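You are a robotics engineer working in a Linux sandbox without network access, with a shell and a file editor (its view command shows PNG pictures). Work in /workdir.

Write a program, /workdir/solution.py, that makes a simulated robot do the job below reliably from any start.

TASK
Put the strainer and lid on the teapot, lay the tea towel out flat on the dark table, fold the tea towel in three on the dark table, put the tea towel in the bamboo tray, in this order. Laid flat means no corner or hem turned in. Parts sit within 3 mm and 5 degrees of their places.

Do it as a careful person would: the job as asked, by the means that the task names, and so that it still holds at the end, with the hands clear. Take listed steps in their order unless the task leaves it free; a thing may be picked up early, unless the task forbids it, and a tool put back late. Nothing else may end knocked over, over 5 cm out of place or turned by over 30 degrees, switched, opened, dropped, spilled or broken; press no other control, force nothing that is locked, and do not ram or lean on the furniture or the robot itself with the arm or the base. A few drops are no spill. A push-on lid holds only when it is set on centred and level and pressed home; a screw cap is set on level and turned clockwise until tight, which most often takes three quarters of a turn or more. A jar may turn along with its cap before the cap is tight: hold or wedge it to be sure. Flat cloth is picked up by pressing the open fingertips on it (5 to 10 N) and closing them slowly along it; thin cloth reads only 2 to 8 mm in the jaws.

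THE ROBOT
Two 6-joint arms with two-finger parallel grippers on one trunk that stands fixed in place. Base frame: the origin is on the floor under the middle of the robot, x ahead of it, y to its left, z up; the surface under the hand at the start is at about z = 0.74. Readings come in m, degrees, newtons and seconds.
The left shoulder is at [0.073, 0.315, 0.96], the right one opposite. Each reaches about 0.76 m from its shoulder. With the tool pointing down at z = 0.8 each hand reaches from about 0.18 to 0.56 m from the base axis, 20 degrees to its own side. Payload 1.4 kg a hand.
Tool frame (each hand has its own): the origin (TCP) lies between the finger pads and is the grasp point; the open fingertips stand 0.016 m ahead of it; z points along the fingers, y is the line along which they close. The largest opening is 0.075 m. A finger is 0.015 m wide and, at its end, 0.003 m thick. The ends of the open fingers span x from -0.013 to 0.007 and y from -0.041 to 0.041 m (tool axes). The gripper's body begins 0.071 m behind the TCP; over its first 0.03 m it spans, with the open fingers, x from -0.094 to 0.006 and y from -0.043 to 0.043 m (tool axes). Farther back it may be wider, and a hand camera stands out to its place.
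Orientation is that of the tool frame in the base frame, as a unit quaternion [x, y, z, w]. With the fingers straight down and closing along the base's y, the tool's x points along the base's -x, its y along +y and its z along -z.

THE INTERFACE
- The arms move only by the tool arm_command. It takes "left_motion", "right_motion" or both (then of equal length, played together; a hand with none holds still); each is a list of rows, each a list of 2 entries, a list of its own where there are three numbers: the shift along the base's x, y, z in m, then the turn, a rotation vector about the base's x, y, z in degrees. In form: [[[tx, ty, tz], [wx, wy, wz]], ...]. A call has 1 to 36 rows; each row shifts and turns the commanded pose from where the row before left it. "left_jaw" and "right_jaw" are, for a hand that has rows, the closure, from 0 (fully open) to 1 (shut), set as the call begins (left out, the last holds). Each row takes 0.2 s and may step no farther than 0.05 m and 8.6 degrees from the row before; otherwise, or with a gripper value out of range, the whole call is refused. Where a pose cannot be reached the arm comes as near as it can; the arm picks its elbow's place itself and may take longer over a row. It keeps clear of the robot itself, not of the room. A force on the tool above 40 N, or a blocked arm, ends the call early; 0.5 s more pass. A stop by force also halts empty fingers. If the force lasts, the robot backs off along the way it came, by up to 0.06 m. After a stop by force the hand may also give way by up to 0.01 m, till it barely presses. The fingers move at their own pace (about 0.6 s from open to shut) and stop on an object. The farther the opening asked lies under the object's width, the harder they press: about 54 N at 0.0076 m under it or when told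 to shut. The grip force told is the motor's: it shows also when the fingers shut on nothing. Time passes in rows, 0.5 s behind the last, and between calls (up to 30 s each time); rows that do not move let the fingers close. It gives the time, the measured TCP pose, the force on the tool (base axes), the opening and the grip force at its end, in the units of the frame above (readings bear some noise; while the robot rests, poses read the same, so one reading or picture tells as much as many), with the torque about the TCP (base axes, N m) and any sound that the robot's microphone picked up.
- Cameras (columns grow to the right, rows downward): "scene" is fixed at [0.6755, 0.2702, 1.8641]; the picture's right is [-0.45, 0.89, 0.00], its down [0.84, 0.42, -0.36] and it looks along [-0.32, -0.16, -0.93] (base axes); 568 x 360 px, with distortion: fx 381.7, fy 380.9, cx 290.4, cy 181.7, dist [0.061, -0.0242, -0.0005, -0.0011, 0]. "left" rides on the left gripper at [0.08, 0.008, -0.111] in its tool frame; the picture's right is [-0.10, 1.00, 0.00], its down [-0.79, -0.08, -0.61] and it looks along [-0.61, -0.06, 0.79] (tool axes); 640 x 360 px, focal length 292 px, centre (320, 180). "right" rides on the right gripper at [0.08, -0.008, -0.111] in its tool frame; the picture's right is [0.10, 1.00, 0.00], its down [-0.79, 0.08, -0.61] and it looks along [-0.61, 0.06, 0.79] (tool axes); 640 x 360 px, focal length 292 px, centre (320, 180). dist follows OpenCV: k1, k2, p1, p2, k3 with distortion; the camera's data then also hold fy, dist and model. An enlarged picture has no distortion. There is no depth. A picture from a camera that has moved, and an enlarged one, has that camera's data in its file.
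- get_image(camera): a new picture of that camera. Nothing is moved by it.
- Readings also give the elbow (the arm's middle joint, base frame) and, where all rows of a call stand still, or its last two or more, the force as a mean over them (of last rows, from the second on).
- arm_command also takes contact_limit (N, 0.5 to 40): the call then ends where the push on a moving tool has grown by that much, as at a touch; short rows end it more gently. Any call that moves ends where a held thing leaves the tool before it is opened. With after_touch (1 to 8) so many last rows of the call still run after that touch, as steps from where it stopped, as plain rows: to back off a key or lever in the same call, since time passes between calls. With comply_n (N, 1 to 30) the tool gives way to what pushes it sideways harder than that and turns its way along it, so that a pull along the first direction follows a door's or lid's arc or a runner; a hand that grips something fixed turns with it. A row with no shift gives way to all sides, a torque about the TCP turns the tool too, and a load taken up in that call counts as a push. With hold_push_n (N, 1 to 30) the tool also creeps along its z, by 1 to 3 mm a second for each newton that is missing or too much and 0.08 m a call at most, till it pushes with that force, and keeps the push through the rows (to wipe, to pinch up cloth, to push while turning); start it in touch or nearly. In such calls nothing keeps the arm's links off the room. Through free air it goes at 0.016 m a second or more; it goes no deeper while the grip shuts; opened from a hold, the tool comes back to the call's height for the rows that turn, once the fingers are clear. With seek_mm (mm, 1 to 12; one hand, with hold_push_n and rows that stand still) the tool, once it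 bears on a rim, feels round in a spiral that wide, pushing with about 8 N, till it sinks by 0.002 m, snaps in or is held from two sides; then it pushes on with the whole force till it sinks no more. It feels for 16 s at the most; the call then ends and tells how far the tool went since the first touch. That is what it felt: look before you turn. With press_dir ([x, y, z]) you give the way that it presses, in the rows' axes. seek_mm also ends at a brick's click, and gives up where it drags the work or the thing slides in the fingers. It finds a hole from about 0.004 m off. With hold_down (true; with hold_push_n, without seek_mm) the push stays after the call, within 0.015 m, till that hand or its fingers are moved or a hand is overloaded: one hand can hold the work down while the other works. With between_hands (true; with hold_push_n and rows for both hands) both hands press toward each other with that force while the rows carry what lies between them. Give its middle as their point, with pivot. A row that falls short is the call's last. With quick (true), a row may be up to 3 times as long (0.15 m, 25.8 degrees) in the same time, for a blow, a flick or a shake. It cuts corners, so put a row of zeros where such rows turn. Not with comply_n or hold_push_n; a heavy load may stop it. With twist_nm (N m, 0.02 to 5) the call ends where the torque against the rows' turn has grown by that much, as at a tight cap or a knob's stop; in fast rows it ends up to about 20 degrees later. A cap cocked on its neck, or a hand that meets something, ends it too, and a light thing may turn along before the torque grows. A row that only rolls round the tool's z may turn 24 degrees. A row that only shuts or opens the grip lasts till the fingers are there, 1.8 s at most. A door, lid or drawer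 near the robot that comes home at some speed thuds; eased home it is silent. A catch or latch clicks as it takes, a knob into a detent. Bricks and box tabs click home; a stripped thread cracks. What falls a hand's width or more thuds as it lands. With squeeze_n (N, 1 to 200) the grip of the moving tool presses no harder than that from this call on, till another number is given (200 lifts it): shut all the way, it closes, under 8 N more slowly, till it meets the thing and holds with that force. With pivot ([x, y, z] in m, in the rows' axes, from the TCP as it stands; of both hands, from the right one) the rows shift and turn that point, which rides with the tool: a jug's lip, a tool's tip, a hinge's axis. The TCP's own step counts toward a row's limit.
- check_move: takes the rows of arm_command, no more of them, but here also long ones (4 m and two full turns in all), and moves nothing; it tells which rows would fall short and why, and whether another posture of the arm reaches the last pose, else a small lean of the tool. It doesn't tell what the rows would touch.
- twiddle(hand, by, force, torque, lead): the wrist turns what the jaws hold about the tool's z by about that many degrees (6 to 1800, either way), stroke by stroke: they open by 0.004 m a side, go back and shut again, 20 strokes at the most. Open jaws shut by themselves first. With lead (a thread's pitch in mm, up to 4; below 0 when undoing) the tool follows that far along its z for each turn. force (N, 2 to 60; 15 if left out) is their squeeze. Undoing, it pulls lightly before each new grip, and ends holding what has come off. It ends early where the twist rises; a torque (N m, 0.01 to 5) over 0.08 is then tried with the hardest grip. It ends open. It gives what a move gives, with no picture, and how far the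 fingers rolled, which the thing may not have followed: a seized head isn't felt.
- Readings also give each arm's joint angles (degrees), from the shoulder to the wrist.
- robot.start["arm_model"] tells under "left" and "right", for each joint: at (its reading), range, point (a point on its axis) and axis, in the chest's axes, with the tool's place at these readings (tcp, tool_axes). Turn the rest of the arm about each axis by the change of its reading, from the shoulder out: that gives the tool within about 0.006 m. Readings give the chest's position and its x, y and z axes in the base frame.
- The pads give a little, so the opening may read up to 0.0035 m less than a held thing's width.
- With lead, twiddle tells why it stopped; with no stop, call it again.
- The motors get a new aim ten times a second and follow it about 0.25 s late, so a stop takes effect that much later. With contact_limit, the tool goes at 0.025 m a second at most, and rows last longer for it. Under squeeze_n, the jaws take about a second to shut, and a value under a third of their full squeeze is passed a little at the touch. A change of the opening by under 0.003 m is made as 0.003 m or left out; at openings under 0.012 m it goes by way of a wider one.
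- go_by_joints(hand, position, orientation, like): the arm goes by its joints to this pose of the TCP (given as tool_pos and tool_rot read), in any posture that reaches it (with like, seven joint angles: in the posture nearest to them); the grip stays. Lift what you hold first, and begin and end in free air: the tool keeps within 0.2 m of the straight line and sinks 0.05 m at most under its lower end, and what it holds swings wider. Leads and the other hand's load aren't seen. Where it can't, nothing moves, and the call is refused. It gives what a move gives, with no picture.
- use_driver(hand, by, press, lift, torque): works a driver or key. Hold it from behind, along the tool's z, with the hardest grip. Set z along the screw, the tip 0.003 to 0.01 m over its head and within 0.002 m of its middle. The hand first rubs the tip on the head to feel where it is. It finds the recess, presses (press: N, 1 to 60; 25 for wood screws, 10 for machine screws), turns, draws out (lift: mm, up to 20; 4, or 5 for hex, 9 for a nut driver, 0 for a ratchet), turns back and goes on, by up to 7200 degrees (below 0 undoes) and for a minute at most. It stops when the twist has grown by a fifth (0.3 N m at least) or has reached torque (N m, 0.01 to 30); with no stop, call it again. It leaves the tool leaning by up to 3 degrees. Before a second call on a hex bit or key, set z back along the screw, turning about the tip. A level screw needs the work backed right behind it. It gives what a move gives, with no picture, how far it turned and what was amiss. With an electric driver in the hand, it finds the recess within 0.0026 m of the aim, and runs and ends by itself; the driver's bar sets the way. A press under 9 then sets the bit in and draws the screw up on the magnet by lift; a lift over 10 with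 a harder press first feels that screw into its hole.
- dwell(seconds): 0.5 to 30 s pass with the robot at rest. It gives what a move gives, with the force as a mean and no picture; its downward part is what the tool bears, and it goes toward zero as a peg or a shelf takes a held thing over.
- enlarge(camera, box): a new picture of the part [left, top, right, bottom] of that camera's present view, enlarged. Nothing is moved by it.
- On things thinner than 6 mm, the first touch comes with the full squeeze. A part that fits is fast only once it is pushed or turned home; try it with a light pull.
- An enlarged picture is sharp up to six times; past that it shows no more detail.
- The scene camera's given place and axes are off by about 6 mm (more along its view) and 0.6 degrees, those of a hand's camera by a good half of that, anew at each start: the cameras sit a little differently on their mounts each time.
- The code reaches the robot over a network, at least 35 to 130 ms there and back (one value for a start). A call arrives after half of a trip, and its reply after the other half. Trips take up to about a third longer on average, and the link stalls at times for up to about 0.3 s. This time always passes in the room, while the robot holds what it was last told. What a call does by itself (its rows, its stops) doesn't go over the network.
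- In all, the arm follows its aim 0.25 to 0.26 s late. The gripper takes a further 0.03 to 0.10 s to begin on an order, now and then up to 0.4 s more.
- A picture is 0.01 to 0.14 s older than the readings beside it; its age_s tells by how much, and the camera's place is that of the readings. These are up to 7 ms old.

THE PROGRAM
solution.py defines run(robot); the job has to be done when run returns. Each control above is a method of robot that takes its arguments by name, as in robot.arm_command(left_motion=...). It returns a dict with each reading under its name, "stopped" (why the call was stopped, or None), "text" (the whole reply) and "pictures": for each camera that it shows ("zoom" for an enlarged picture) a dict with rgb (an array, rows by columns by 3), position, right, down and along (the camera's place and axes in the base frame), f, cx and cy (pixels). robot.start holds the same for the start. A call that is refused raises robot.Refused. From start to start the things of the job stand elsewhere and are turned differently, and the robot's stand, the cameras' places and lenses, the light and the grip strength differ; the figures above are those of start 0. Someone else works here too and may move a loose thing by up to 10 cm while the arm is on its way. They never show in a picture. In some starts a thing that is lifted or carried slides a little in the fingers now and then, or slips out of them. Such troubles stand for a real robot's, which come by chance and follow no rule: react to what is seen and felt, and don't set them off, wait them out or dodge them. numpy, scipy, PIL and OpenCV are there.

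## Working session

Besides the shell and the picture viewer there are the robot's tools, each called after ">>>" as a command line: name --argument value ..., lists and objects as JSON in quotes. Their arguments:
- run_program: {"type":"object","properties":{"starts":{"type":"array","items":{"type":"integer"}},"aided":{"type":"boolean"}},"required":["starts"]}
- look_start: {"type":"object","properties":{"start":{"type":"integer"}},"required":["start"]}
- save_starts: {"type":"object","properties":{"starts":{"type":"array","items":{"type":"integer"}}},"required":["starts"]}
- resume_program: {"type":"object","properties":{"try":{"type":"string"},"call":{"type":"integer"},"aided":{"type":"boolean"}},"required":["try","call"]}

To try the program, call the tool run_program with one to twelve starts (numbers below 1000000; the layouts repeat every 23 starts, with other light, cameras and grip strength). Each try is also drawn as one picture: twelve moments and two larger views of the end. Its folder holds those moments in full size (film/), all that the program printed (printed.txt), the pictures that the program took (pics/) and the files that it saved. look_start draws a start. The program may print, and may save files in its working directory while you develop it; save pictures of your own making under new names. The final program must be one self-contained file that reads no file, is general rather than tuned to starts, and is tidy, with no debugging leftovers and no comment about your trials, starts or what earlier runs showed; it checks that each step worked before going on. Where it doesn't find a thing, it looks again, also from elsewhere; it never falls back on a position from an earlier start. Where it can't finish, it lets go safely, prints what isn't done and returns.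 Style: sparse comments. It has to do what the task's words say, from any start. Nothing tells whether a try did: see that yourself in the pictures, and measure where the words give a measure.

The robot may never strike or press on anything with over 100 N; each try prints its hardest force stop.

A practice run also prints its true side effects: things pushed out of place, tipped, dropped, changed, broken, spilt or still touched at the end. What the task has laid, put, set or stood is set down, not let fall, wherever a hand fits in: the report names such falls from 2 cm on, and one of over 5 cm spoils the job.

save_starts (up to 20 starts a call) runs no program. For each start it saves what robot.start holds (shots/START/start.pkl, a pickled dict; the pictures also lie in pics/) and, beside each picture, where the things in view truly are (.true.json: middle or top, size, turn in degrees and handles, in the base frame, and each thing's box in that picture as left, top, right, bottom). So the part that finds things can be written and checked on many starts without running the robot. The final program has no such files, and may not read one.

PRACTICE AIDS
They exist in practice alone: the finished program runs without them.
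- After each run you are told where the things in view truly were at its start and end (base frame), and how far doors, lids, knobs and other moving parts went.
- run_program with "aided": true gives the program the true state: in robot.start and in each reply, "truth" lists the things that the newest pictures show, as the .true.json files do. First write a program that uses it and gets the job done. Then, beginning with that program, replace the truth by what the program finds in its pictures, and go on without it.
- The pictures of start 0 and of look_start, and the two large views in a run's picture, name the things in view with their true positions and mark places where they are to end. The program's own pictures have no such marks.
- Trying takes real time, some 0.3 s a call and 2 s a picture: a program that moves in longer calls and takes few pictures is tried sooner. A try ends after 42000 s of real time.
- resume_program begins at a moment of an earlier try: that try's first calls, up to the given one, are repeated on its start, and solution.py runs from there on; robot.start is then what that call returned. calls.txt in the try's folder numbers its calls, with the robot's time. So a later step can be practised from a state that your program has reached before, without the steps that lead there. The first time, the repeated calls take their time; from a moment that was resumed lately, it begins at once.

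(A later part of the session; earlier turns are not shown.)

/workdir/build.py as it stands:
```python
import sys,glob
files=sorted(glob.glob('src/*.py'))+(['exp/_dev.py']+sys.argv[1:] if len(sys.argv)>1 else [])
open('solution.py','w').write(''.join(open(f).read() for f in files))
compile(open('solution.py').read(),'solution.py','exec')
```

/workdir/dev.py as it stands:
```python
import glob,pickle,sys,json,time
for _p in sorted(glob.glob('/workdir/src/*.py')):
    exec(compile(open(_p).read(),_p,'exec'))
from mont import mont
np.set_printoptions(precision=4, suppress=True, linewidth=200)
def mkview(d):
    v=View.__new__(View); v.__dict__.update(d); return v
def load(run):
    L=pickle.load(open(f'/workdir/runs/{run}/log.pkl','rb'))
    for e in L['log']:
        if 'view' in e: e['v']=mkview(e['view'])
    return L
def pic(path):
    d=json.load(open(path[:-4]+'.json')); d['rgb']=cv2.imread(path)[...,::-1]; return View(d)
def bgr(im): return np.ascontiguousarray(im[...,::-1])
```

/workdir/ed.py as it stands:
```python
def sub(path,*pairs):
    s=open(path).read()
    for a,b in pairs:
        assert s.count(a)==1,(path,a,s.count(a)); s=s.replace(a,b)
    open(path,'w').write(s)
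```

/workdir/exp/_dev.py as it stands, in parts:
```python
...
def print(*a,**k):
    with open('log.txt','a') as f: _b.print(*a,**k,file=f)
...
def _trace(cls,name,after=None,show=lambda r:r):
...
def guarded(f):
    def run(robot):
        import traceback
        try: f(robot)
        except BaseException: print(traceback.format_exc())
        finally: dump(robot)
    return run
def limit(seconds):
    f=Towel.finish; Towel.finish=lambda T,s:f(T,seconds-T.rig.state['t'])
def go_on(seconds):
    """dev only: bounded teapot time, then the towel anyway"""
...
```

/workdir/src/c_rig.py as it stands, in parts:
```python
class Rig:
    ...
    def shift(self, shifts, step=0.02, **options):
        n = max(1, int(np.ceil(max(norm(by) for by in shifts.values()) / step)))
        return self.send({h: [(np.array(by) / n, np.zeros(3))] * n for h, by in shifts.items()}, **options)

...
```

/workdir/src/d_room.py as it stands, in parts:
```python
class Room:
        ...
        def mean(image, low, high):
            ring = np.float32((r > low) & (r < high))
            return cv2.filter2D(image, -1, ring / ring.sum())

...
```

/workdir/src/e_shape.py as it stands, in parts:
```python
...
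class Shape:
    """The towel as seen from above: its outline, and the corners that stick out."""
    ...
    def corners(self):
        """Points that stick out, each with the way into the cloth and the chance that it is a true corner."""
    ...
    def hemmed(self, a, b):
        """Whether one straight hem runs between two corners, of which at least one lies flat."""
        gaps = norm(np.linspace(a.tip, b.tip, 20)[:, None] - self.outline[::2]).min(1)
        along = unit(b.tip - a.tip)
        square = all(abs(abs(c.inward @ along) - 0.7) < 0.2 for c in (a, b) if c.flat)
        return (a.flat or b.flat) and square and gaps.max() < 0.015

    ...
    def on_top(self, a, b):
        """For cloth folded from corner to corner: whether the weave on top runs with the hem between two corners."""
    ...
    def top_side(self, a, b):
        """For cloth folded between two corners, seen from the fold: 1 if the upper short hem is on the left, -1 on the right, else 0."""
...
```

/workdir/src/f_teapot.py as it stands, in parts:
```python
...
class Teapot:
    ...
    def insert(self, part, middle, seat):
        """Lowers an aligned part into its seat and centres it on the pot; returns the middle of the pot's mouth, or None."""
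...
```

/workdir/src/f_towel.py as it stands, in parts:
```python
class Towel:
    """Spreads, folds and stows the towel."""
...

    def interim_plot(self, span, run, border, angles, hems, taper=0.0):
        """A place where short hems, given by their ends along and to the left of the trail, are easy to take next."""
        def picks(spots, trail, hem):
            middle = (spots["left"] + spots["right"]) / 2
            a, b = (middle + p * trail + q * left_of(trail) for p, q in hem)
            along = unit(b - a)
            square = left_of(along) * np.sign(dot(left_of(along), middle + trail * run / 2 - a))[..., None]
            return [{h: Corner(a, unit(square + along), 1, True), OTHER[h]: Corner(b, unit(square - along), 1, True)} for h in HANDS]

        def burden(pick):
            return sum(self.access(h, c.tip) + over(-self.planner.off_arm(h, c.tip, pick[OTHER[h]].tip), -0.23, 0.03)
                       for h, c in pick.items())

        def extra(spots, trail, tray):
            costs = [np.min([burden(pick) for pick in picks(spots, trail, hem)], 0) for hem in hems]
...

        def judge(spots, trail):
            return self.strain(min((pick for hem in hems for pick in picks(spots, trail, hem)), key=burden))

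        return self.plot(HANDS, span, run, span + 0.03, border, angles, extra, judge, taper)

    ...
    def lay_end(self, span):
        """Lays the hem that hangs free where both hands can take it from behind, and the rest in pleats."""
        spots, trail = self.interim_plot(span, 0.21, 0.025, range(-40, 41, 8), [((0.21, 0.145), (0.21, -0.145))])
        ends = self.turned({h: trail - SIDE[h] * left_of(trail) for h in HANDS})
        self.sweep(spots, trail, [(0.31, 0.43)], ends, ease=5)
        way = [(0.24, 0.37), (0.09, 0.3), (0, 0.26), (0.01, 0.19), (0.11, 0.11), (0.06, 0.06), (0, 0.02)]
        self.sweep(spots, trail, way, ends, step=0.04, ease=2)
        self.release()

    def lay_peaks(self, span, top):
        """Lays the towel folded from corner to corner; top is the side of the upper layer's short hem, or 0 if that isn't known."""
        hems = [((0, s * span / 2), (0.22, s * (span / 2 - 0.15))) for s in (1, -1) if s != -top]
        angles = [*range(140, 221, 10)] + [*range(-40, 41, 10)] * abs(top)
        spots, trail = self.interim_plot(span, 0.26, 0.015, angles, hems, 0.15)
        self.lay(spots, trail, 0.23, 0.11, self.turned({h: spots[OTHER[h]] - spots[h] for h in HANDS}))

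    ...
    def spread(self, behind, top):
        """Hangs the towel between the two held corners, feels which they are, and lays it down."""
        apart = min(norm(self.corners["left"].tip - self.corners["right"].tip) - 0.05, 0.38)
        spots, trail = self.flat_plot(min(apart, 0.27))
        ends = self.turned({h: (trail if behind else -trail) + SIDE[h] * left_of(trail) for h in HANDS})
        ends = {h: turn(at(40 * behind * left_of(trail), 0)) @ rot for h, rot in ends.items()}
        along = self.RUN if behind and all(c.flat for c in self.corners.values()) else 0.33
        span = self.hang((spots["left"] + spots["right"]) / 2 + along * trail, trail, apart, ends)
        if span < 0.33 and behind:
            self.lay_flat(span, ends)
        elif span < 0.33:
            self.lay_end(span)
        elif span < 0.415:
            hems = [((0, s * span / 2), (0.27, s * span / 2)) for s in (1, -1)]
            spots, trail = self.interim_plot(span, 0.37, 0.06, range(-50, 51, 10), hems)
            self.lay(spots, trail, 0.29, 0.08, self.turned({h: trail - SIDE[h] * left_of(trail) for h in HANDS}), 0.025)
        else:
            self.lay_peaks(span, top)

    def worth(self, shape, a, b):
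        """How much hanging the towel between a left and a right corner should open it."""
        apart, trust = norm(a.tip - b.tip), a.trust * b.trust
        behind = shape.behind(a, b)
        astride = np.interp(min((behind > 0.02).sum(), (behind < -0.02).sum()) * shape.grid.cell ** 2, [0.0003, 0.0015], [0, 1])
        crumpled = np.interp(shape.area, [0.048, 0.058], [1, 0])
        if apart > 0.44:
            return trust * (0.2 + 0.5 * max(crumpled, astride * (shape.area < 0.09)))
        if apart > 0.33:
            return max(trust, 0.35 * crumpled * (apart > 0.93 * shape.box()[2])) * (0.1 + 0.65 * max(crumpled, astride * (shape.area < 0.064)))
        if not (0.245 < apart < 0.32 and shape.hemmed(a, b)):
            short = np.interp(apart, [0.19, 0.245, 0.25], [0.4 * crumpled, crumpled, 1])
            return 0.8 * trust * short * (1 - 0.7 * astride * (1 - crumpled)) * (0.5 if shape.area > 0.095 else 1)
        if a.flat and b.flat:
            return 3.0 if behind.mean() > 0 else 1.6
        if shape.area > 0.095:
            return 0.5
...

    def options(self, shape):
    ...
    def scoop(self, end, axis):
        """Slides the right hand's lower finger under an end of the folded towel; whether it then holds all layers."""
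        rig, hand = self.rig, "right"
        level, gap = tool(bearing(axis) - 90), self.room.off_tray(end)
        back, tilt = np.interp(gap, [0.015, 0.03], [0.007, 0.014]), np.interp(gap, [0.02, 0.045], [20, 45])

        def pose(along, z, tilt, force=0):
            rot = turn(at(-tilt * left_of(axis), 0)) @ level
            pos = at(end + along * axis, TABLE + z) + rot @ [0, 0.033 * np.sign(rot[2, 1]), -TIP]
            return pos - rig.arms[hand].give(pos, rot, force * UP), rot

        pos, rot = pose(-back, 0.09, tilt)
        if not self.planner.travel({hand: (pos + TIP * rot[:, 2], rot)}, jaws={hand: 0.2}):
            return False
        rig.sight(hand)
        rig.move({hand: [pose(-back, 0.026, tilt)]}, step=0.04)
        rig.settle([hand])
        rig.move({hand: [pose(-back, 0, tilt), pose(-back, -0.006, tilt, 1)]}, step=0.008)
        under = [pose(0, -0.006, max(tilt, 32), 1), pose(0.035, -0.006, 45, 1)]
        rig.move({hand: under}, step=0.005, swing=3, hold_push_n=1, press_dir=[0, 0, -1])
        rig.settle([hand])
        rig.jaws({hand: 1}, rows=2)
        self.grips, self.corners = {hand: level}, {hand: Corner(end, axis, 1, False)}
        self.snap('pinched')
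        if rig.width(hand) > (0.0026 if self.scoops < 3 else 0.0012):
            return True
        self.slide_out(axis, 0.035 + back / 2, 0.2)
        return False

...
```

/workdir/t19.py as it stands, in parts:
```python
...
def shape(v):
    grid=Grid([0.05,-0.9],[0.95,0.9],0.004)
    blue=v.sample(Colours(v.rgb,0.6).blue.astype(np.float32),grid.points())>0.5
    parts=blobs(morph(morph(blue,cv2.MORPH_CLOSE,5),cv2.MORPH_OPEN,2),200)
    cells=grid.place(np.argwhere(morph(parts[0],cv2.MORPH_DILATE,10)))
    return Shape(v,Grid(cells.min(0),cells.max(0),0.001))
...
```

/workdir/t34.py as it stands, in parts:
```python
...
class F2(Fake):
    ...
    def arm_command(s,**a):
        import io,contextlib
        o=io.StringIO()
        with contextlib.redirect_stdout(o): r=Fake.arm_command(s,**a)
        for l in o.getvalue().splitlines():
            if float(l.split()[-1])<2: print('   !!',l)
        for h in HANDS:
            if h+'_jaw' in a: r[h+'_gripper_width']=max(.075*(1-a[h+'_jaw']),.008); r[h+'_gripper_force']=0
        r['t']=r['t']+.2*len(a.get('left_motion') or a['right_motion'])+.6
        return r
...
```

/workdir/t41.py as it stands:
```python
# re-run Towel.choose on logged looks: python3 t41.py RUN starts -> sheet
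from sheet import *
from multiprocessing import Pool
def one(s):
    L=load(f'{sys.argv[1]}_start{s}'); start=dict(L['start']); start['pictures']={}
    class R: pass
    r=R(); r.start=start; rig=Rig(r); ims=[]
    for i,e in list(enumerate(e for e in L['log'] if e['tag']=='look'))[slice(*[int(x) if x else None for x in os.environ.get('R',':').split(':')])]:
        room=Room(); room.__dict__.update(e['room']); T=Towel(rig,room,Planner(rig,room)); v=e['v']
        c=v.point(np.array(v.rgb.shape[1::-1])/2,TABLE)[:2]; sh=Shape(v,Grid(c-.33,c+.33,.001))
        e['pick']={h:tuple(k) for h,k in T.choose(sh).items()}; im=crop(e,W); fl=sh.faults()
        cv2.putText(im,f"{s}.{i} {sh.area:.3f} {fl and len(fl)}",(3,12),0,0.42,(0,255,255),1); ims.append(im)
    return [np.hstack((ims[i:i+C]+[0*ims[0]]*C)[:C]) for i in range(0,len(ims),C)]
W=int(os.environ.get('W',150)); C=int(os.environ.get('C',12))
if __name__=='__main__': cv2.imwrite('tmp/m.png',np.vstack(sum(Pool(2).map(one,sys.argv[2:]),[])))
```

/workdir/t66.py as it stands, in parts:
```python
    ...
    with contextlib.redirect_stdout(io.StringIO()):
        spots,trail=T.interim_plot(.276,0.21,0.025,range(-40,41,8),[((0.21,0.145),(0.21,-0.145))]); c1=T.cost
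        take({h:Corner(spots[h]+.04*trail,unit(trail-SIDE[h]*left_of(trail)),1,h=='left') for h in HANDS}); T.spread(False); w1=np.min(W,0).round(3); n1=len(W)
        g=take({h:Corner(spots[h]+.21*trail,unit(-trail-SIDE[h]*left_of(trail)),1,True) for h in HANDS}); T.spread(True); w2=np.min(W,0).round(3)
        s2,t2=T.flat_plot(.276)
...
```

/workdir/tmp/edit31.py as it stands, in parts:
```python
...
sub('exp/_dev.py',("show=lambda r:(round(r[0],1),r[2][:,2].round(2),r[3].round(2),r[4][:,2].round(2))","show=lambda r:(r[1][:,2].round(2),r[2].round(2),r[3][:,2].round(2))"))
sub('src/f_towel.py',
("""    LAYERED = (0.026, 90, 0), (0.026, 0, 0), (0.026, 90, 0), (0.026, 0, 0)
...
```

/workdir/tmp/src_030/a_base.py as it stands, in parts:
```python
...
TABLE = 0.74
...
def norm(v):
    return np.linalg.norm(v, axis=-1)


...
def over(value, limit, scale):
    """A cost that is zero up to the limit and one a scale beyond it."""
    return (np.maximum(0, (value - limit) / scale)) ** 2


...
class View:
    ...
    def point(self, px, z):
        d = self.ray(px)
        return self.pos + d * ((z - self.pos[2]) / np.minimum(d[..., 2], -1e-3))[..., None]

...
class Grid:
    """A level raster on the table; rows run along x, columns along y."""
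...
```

```bash
cd /workdir; cat > tmp/edit32.py <<'E'
import sys; sys.path.insert(0,'.')
from ed import sub
sub('src/f_towel.py',
("np.interp(gap, [0.02, 0.045], [20, 45])","np.interp(gap, [0.02, 0.052], [20, 45])"),
("    def interim_plot(self, span, run, border, angles, hems, taper=0.0):","    def interim_plot(self, span, run, start, border, angles, hems, taper=0.0):"),
("""            return np.min(costs, 0) + 0.5 * np.minimum(np.max(costs, 0), 6) + (tray < 0).mean(1)
""","""            far = sum(over(norm(p + start * trail - self.rig.arms[h].base), 0.72, 0.02) for h, p in spots.items())
            return np.min(costs, 0) + 0.5 * np.minimum(np.max(costs, 0), 6) + (tray < 0).mean(1) + far
"""),
("self.interim_plot(span, 0.21, 0.025,","self.interim_plot(span, 0.21, 0.31, 0.025,"),
("self.interim_plot(span, 0.26, 0.015,","self.interim_plot(span, 0.26, 0.34, 0.015,"),
("self.interim_plot(span, 0.37, 0.06,","self.interim_plot(span, 0.37, 0.37, 0.06,"),
)
sub('t66.py',("T.interim_plot(.276,0.21,0.025","T.interim_plot(.276,0.21,.31,0.025"),("T.spread(False)","T.spread(False,0)"),("T.spread(True)","T.spread(True,0)"))
E
python3 tmp/edit32.py; python3 t75.py 20 21 3; cat t63.py | head -30; cat sheet.py
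```

```text
20 | top0 c12.7 [ 0.55 -0.27] -170 pick 2820.2 3.1 [0.41 6.83 0.01] | top1 c3.9 [ 0.28 -0.28] 0 pick 0.0 1320.6 [0.48 9.42 0.02] | top-1 c11.1 [ 0.55 -0.27] -170 pick 2820.2 3.1 [0.41 6.81 0.01] | stow [7.384 0.004] n73
21 | top0 c10.8 [ 0.58 -0.24] -160 pick 5612.5 0.4 [0.47 8.62 0.01] | top1 c2.6 [ 0.35 -0.22] 0 pick 0.1 1046.2 [0.52 9.57 0.02] | top-1 c7.8 [ 0.58 -0.21] -150 pick 7338.7 0.2 [0.35 9.38 0.02] | stow [8.671 0.003] n71
3 | top0 c8.5 [ 0.58 -0.21] -160 pick 2796.1 0.3 [0.43 9.5  0.02] | top1 c0.8 [ 0.28 -0.18] 0 pick 0.0 156.3 [ 0.52 12.77  0.02] | top-1 c5.2 [ 0.55 -0.22] -170 pick 1446.0 0.3 [0.5  8.77 0.02] | stow [10.792  0.021] n74
from t60 import *
def grain(S,p,r=.04):
    gx,gy=np.gradient(blur(S.dye,1.5)); z=gx+1j*gy; m=norm(S.grid.points()[...,:2]-p)<r
    m&=morph(S.mask,cv2.MORPH_ERODE,4)
    return (z[m]**4/(abs(z[m])**2+1e-9)).sum()/((abs(z[m])**2).sum()+1e-9)
for run in sys.argv[1:]:
  for d in sorted(glob.glob(f'runs/{run}_start*')):
    s=d.split('start')[1]; L=[e for e in load(d[5:])['log'] if e['tag']=='look']
    for i,(e,a) in enumerate(zip(L,L[1:])):
        pk=e.get('pick',{})
        if len(pk)<2 or not e.get('truth') or not .45<e['truth']['lies_open']<.64 or not any(k in e.get('did','') for k in('lay_flat','cast')): continue
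        l,r=pk['left'],pk['right']
        if not .24<norm(l[0]-r[0])<.32 or l[3]==r[3]: continue
        w,p=(r,l) if l[3] else (l,r); v=e['v']; c=v.point(np.array(v.rgb.shape[1::-1])/2,TABLE)[:2]; S=Shape(v,Grid(c-.33,c+.33,.001))
        u=unit(p[0]-w[0]); n=left_of(u); n=n*np.sign(n@(S.middle-w[0])); g=grain(S,w[0]+.2*u+.17*n)
        side='near' if (S.middle-r[0])@left_of(unit(r[0]-l[0]))>0 else 'far'
        print(run,f'{s}.{i}',side,'wedge','R' if l[3] else 'L','off %.0f'%(np.degrees(np.angle(g*np.exp(-4j*np.radians(bearing(u)))))/4),'%.2f'%abs(g),e['did'],e['truth']['lies_open'],'->',a['truth']['lies_open'])
# python3 sheet.py RUNNO starts... : ortho views (robot at bottom, +y left) with picks; env W (px), C (columns), R (a:b looks)
from dev import *
import os
def ortho(e,cell):
    mid=(e['room']['ends'].mean() if 'room' in e else 0)
    G=Grid((0.17,mid-.55),(0.8,mid+.33),cell); im=bgr(e['v'].sample(e['v'].rgb,G.points(0.743))).copy()
    ix=lambda p:tuple(int(round(a)) for a in G.index(p)[::-1])
    for h,c in e.get('pick',{}).items(): cv2.circle(im,ix(c[0]+c[1]*0.015),int(0.016/cell),(0,0,255) if h=='right' else (0,255,0),2)
    return np.ascontiguousarray(im[::-1,::-1])
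def crop(e,W):
    t=e.get('truth'); v=e['v']; c=v.point(np.array(v.rgb.shape[1::-1])/2,TABLE)[:2]
    G=Grid(c-[.26,.29],c+[.26,.29],.58/W); im=bgr(v.sample(v.rgb,G.points(0.743))).copy(); ix=lambda p:tuple(int(round(a)) for a in G.index(p)[::-1])
    for h,k in e.get('pick',{}).items(): cv2.circle(im,ix(k[0]+k[1]*0.015),int(0.018/G.cell),(0,0,255) if h=='right' else (0,255,0),2)
    return cv2.resize(np.ascontiguousarray(im[::-1,::-1]),(W,int(W*.9)))
if __name__=='__main__':
    run=sys.argv[1]; rows=[]; W=int(os.environ.get('W',170)); C=int(os.environ.get('C',11)); R=slice(*[int(x) if x else None for x in os.environ.get('R',':').split(':')])
    for s in sys.argv[2:]:
        ims=[]
        for i,e in list(enumerate(e for e in load(f'{run}_start{s}')['log'] if e['tag']=='look'))[R]:
            im=crop(e,W); t=e.get('truth'); did=''.join(w[0] if w!='lay_flat' else 'F' for w in e.get('did','').split()).replace('lt','t')
            cv2.putText(im,f"{s}.{i} {t['lies_open'] if t else ''} {did}",(3,12),0,0.42,(0,255,255),1); ims.append(im)
        for i in range(0,len(ims),C): rows.append(np.hstack((ims[i:i+C]+[0*ims[0]]*C)[:C]))
    cv2.imwrite('tmp/m.png',np.vstack(rows))
```

```bash
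cd /workdir; cat > t76.py <<'E'
from sheet import *
import time
for d in sorted(glob.glob(f'runs/{sys.argv[1]}_start*')):
    s=d.split('start')[1]; L=[e for e in load(d[5:])['log'] if e['tag']=='look']; out=[]
    for i,e in enumerate(L):
        v=e['v']; c=v.point(np.array(v.rgb.shape[1::-1])/2,TABLE)[:2]; S=Shape(v,Grid(c-.33,c+.33,.001))
        if not .055<S.area<.1: continue
        C=S.corners(); P=max(itertools.combinations(C,2),key=lambda p:norm(p[0].tip-p[1].tip),default=None)
        if P and norm(P[0].tip-P[1].tip)>.44: out.append(f"{i}:{S.area:.3f} top{S.top_side(*P)} {e.get('did','').split()[-1:]}")
    print(s,out)
E
python3 t76.py 022; W=128 C=12 python3 t41.py 022 299 301 303 306 307 309 311 312 313 318 319 320
```

```text
299 ["3:0.067 top-1 ['lay_end']", "5:0.063 top1 ['lay_end']"]
301 ["3:0.056 top0 ['lay_end']"]
303 ["1:0.057 top0 ['lay']", "2:0.065 top1 ['lay_end']", "6:0.063 top1 ['lay_end']"]
306 ["2:0.072 top1 ['lay_end']", "4:0.070 top-1 ['lay_end']"]
307 ["2:0.074 top0 ['lay']", "3:0.066 top1 ['lay_end']", '5:0.061 top-1 []', "6:0.063 top0 ['lay']", "7:0.066 top-1 ['lay']", "8:0.067 top-1 ['put_down']"]
309 ["2:0.081 top0 ['lay']", "3:0.069 top1 ['put_down']"]
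311 []
312 ["2:0.065 top-1 ['lay_end']"]
313 ["6:0.092 top0 ['lay']", "7:0.065 top-1 ['trail_out']", "9:0.062 top0 ['put_down']"]
318 ["3:0.070 top-1 ['lay']"]
319 ["2:0.061 top0 ['trail_out']"]
320 ["2:0.064 top1 ['lay_end']", "4:0.058 top0 ['lay_end']"]
```

View /workdir/tmp/m.png

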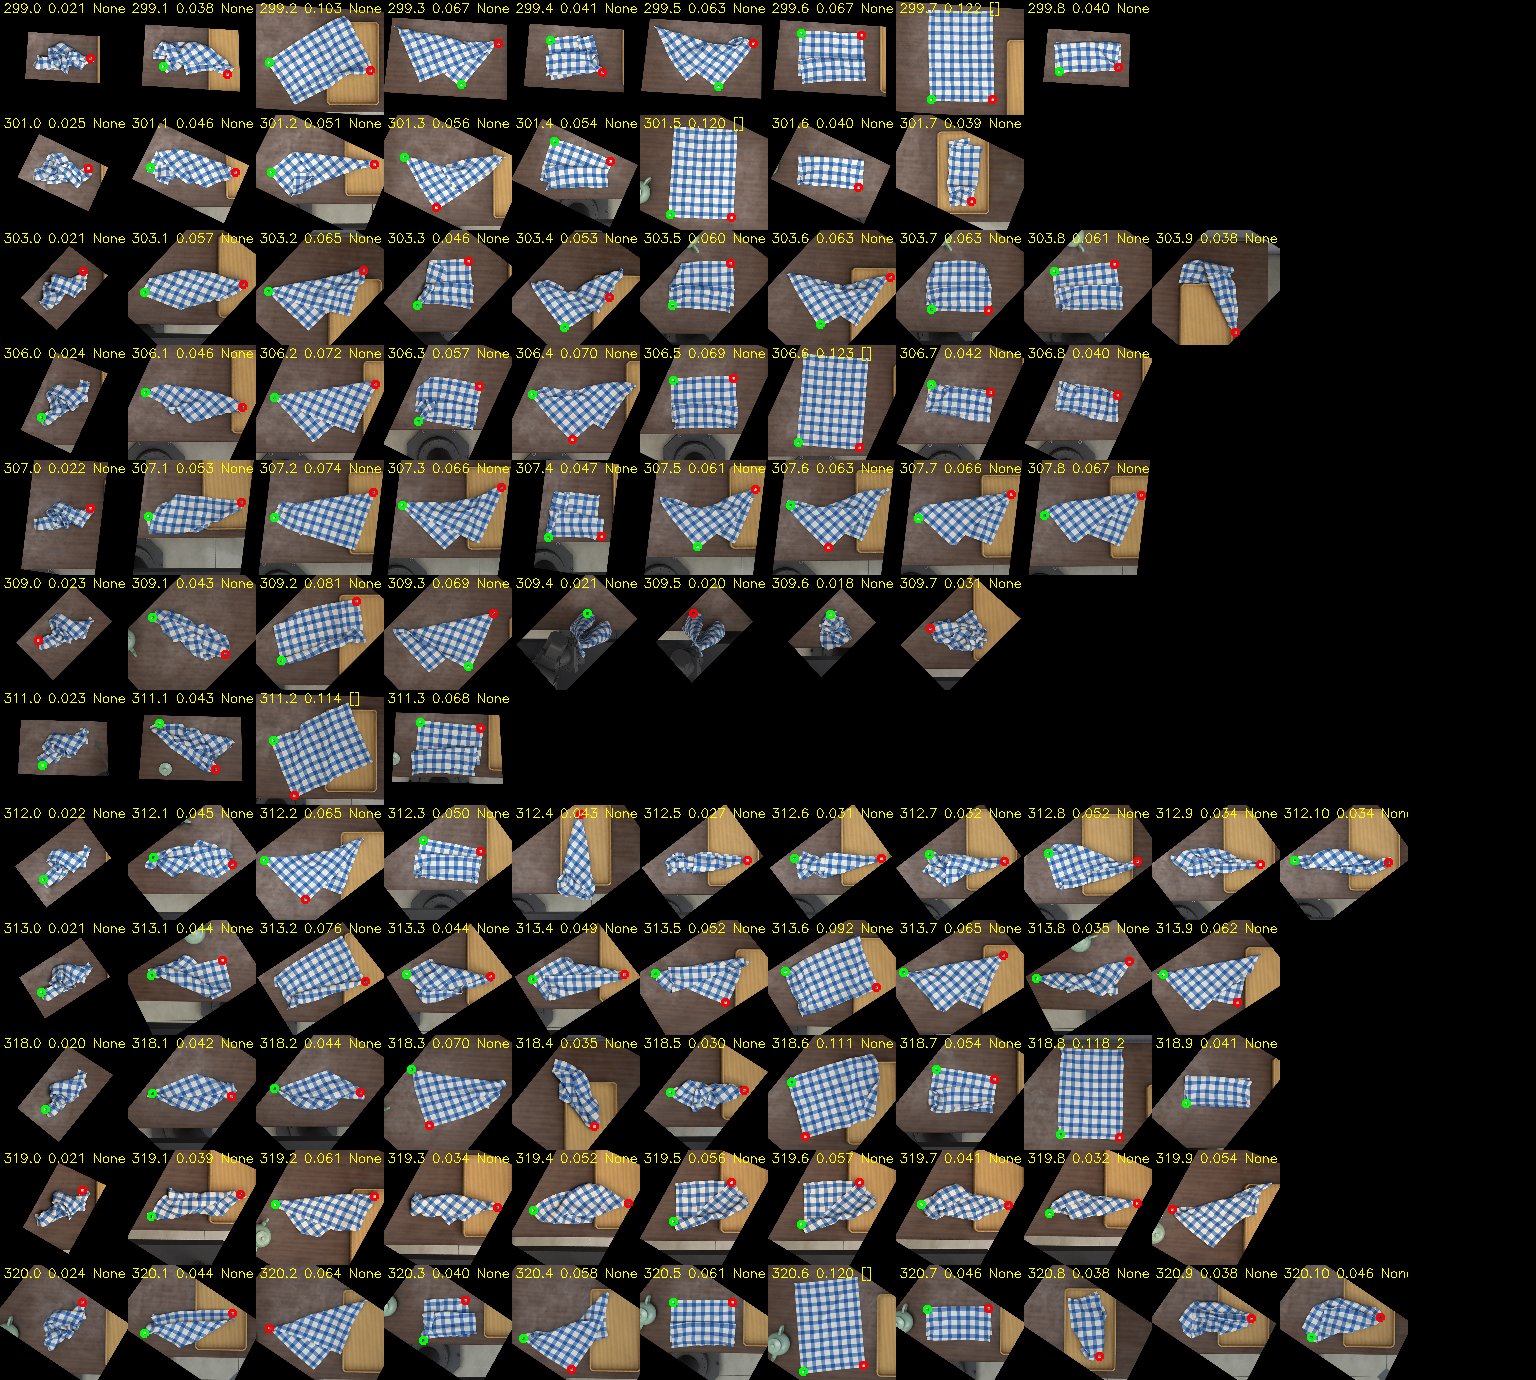

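```bash
cd /workdir; cat t57.py; for k in 299.3 307.5 307.7 313.7 320.2 313.2; do echo "== $k"; python3 t57.py 022 $k | head -9 | cut -c1-210; done
```

```text
# scores of the options: python3 t57.py RUN start.look ...
from dev import *
for a in sys.argv[2:]:
    s,i=a.split('.'); L=load(f'{sys.argv[1]}_start{s}'); start=dict(L['start']); start['pictures']={}
    class R: pass
    r=R(); r.start=start; rig=Rig(r); e=[e for e in L['log'] if e['tag']=='look'][int(i)]
    room=Room(); room.__dict__.update(e['room']); T=Towel(rig,room,Planner(rig,room)); v=e['v']
    c=v.point(np.array(v.rgb.shape[1::-1])/2,TABLE)[:2]; sh=Shape(v,Grid(c-.33,c+.33,.001))
    print(a,'near',round(room.near,3),'pot',room.pot.round(2),'tray',room.tray[0].round(2),room.tray[1].round(2),list(room.parts))
    for w,p in sorted(T.options(sh),key=lambda o:-o[0])[:5]:
        print('   %.2f'%w,[(h[0],c.tip.round(2),round(float(c.trust),2),c.flat,round(float(T.access(h,c.tip+.015*c.inward)),1)) for h,c in p.items()],'grip %.1f'%T.planner.grips({h:T.ways(p,h)[0] for h in p})[1])
== 299.3
299.3 near 0.194 pot [0.4  0.51] tray [ 0.41 -0.32] [ 1. -0.] []
   1.56 [('l', array([0.6, 0.3]), 0.8, False, 0.2), ('r', array([0.35, 0.19]), 1.0, True, 1.0)] grip 17.2
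   0.64 [('l', array([0.33, 0.  ]), 1.0, True, 0.0), ('r', array([ 0.52, -0.18]), 0.8, False, 0.1)] grip 0.3
   0.13 [('l', array([0.6, 0.3]), 0.8, False, 0.2), ('r', array([ 0.52, -0.18]), 0.8, False, 0.1)] grip 0.4
   0.08 [('l', array([0.6, 0.3]), 0.8, False, 0.2), ('r', array([0.33, 0.  ]), 1.0, True, 0.0)] grip 0.3
   0.08 [('l', array([0.35, 0.19]), 1.0, True, 0.0), ('r', array([ 0.52, -0.18]), 0.8, False, 0.1)] grip 0.1
== 307.5
307.5 near 0.282 pot [0.54 0.23] tray [ 0.5  -0.35] [ 1. -0.] []
   0.64 [('l', array([0.55, 0.07]), 0.8, True, 0.3), ('r', array([ 0.31, -0.1 ]), 1.0, True, 0.0)] grip 5.2
   0.60 [('l', array([0.55, 0.07]), 0.8, True, 0.3), ('r', array([ 0.34, -0.27]), 1.0, True, 0.0)] grip 6.7
   0.60 [('l', array([ 0.31, -0.1 ]), 1.0, True, 0.1), ('r', array([ 0.59, -0.38]), 0.8, False, 0.2)] grip 0.3
   0.13 [('l', array([0.55, 0.07]), 0.8, True, 0.3), ('r', array([ 0.59, -0.38]), 0.8, False, 0.2)] grip 1.1
   0.08 [('l', array([ 0.34, -0.27]), 1.0, True, 4.1), ('r', array([ 0.59, -0.38]), 0.8, False, 0.2)] grip 83.3
== 307.7
307.7 near 0.28 pot [0.54 0.23] tray [ 0.5  -0.35] [ 1. -0.] []
   0.45 [('l', array([0.48, 0.05]), 0.8, False, 0.1), ('r', array([ 0.62, -0.39]), 0.8, False, 0.5)] grip 0.3
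   0.45 [('l', array([0.48, 0.05]), 0.8, False, 0.1), ('r', array([ 0.6, -0.4]), 0.8, False, 0.4)] grip 0.9
   0.45 [('l', array([0.51, 0.06]), 0.8, False, 0.2), ('r', array([ 0.6, -0.4]), 0.8, False, 0.4)] grip 1.5
   0.17 [('l', array([0.51, 0.06]), 0.8, False, 0.2), ('r', array([ 0.62, -0.39]), 0.8, False, 0.5)] grip 0.9
   0.08 [('l', array([ 0.37, -0.29]), 0.85, True, 6.4), ('r', array([ 0.62, -0.39]), 0.8, False, 0.5)] grip 135.2
== 313.7
313.7 near 0.236 pot [0.55 0.21] tray [ 0.45 -0.42] [ 1.   -0.01] []
   0.13 [('l', array([0.52, 0.07]), 0.8, False, 0.2), ('r', array([ 0.6 , -0.42]), 0.8, False, 0.3)] grip 0.6
   0.08 [('l', array([0.52, 0.07]), 0.8, False, 0.2), ('r', array([ 0.35, -0.29]), 1.0, True, 0.7)] grip 15.2
   0.08 [('l', array([ 0.35, -0.29]), 1.0, True, 6.7), ('r', array([ 0.6 , -0.42]), 0.8, False, 0.3)] grip 127.7
   0.06 [('l', array([0.52, 0.07]), 0.8, False, 0.2), ('r', array([ 0.33, -0.13]), 0.1, False, 0.0)] grip 1.5
   0.06 [('l', array([0.52, 0.07]), 0.8, False, 0.2)] grip 0.3
== 320.2
320.2 near 0.294 pot [0.48 0.08] tray [ 0.51 -0.47] [ 1.   -0.01] []
   1.56 [('l', array([ 0.4 , -0.35]), 1.0, True, 14.2), ('r', array([ 0.65, -0.47]), 0.8, False, 2.1)] grip 283.9
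   0.13 [('l', array([ 0.52, -0.01]), 0.8, False, 2.4), ('r', array([ 0.65, -0.47]), 0.8, False, 2.1)] grip 5.2
   0.08 [('l', array([ 0.52, -0.01]), 0.8, False, 2.4), ('r', array([ 0.4 , -0.35]), 1.0, True, 0.6)] grip 16.3
   0.08 [('l', array([ 0.33, -0.23]), 1.0, True, 2.1), ('r', array([ 0.65, -0.47]), 0.8, False, 2.1)] grip 8.0
   0.08 [('l', array([ 0.52, -0.01]), 0.8, False, 2.4), ('r', array([ 0.33, -0.23]), 1.0, True, 0.0)] grip 16.4
== 313.2
313.2 near 0.236 pot [0.55 0.21] tray [ 0.45 -0.42] [ 1.   -0.01] []
   0.06 [('l', array([ 0.63, -0.3 ]), 1.0, True, 25.3)] grip 363.0
   0.06 [('r', array([ 0.63, -0.3 ]), 1.0, True, 1.4)] grip 38.3
   0.05 [('l', array([ 0.41, -0.42]), 0.36, False, 21.1)] grip 254.2
   0.05 [('r', array([ 0.41, -0.42]), 0.36, False, 0.0)] grip 0.1
   0.04 [('l', array([ 0.29, -0.05]), 0.32, False, 0.1)] grip 0.0
```

```bash
cd /workdir; cat > tmp/edit33.py <<'E'
import sys; sys.path.insert(0,'.')
from ed import sub
sub('src/f_towel.py',
("return trust * (0.2 + 0.5 * max(crumpled, astride * (shape.area < 0.09)))","return trust * (0.3 + 0.4 * max(crumpled, astride * (shape.area < 0.09)))"),
("""        if not (0.245 < apart < 0.32 and shape.hemmed(a, b)):
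""","""        if apart > 0.245 and a.flat != b.flat and 0.056 < shape.area < 0.095 and not shape.on_top(a, b):
            return 0.08 * trust
        if not (0.245 < apart < 0.32 and shape.hemmed(a, b)):
"""),
("""        if shape.area > 0.095:
            return 0.5
        return 1.3 * min(trust / 0.7, 1) * (1.2 if shape.on_top(a, b) else 0.06)
""","""        return 0.5 if shape.area > 0.095 else 1.5 * min(trust / 0.7, 1) * (1 if shape.on_top(a, b) else 0.2)
"""),
("[*range(-40, 41, 10)] * abs(top)","[*range(-40, 41, 10)] * (abs(top) or self.variant('away', (0, 1)))"),
)
sub('t34.py',("r[h+'_gripper_force']=0","r[h+'_gripper_force']=50"))
open('exp/e20.py','w').write("""limit(470); go_on(200)
for _n in ('lay_end','lay_peaks','scoop'): _trace(Towel,_n)
_trace(Shape,'top_side') if 0 else None
_lp=Towel.lay_peaks
def _klp(T,span,top): print('    TOP',top); return _lp(T,span,top)
Towel.lay_peaks=_klp
run=guarded(_run)
""")
E
python3 tmp/edit33.py; python3 build.py exp/e20.py; (python3 t34.py 0 2>&1 | grep -v "find\|SHUT" | cut -c1-170 | tail -50); (python3 t34.py 3 x 2>&1 | cut -c1-170 | tail -22)
```

```text
LOOK 011_start9 24 0.122 [0.428 0.305] 1 False False cpu 25
   choose -> {'l': (array([0.68, 0.12]), 1.0, True), 'r': (array([ 0.64, -0.17]), 1.0, True)} t 229.59999999999928
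   !! left 17 [0.656 0.113 0.873] [ 0.61  0.05 -0.79] margin -0.1
   stretch -> 0.428 t 251.79999999999916
    TOP 0
    VARIANT away 1
   lay -> None t 259.19999999999925
   lay_peaks -> None t 259.19999999999925
LOOK 015_start9 1 0.11 [0.414 0.334] None False False cpu 28
   choose -> {'l': (array([0.57, 0.14]), 1.0, True), 'r': (array([ 0.53, -0.15]), 1.0, True)} t 262.5999999999993
   !! right 14 [ 0.524 -0.14   0.876] [-0. -0. -1.] margin 1.4
   stretch -> 0.427 t 283.19999999999953
    TOP 0
    VARIANT away 1
   lay -> None t 290.5999999999996
   lay_peaks -> None t 290.5999999999996
LOOK 015_start9 9 0.046 [0.314 0.22 ] None False False cpu 32
   choose -> {'r': (array([ 0.29, -0.14]), 0.33, False)} t 293.99999999999966
   lay -> None t 311.9999999999999
   trail_out -> None t 311.9999999999999
LOOK 015_start9 15 0.021 [0.206 0.135] None False False cpu 33
   choose -> {'r': (array([ 0.58, -0.37]), 0.1, False)} t 316.3999999999999
   lay -> None t 334.40000000000015
   trail_out -> None t 334.40000000000015
LOOK 016_start9 6 0.031 [0.312 0.104] None False False cpu 34
   choose -> {'r': (array([ 0.41, -0.14]), 0.15, False)} t 336.40000000000015
   lay -> None t 358.0000000000004
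   trail_out -> None t 358.0000000000004
LOOK 016_start9 13 0.043 [0.334 0.183] None False False cpu 35
   choose -> {'r': (array([ 0.31, -0.34]), 0.8, True)} t 360.0000000000004
   lay -> None t 378.00000000000057
   trail_out -> None t 378.00000000000057
Traceback (most recent call last):
  File "solution.py", line 2053, in run
    try: f(robot)
         ~^^^^^^^
  File "solution.py", line 1929, in run
    towel.finish(1800)
    ~~~~~~~~~~~~^^^^^^
  File "solution.py", line 2058, in <lambda>
    f=Towel.finish; Towel.finish=lambda T,s:f(T,seconds-T.rig.state['t'])
                                            ~^^^^^^^^^^^^^^^^^^^^^^^^^^^^
  File "solution.py", line 1892, in finish
    if shape := self.look():
                ~~~~~~~~~^^
  File "/workdir/t34.py", line 38, in look
    r,i=seq.pop(0); v=load(r)['log'][i]['v']; t=time.time(); s=g['Shape'](v,Grid([.15,-.65],[.85,.35],.001)); fl=s.faults()
        ~~~~~~~^^^
IndexError: pop from empty list

LOOK 015_start9 1 0.11 [0.414 0.334] None False False cpu 3
   fold -> None t 30.20000000000001
LOOK 016_start9 6 0.031 [0.312 0.104] None True False cpu 3
    SHUT r z=0.755 F=-0 lean=45 open=8 w=8.0 (15, 90, 0.5, True)
[pinched] t=43.600000000000016  | r: [ 0.36  -0.087  0.755] F=[ 1.  0. -0.] w=8.0
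   scoop -> True t 43.600000000000016
[hung] t=49.40000000000002  | r: [ 0.625 -0.455  1.06 ] F=[ 1.  0. -0.] w=8.0
   stow -> None t 56.20000000000003
LOOK 016_start9 13 0.043 [0.334 0.183] None True True cpu 4
   survey -> None t 58.000000000000036
     {'lid': array([0.2928, 0.0997, 0.775 ])} [0.5164 0.1448]
   locate MISHAP t 58.000000000000036
   !! left 4 [0.171 0.642 0.986] [-0. -0. -1.] margin 1.4
   !! right 4 [ 0.171 -0.642  0.986] [-0.  0. -1.] margin 1.4
   survey -> None t 59.400000000000034
     {'lid': array([0.2928, 0.0997, 0.775 ])} [0.5164 0.1448]
   locate MISHAP t 59.400000000000034
   survey -> None t 61.80000000000003
     {'lid': array([0.2928, 0.0997, 0.775 ])} [0.5164 0.1448]
   locate MISHAP t 61.80000000000003
   still_closed -> False t 61.80000000000003
Done: the teapot is closed and the folded tea towel lies in the tray.
```

```bash
cd /workdir; cp -r src tmp/src_031
```

```text
(no output)
```

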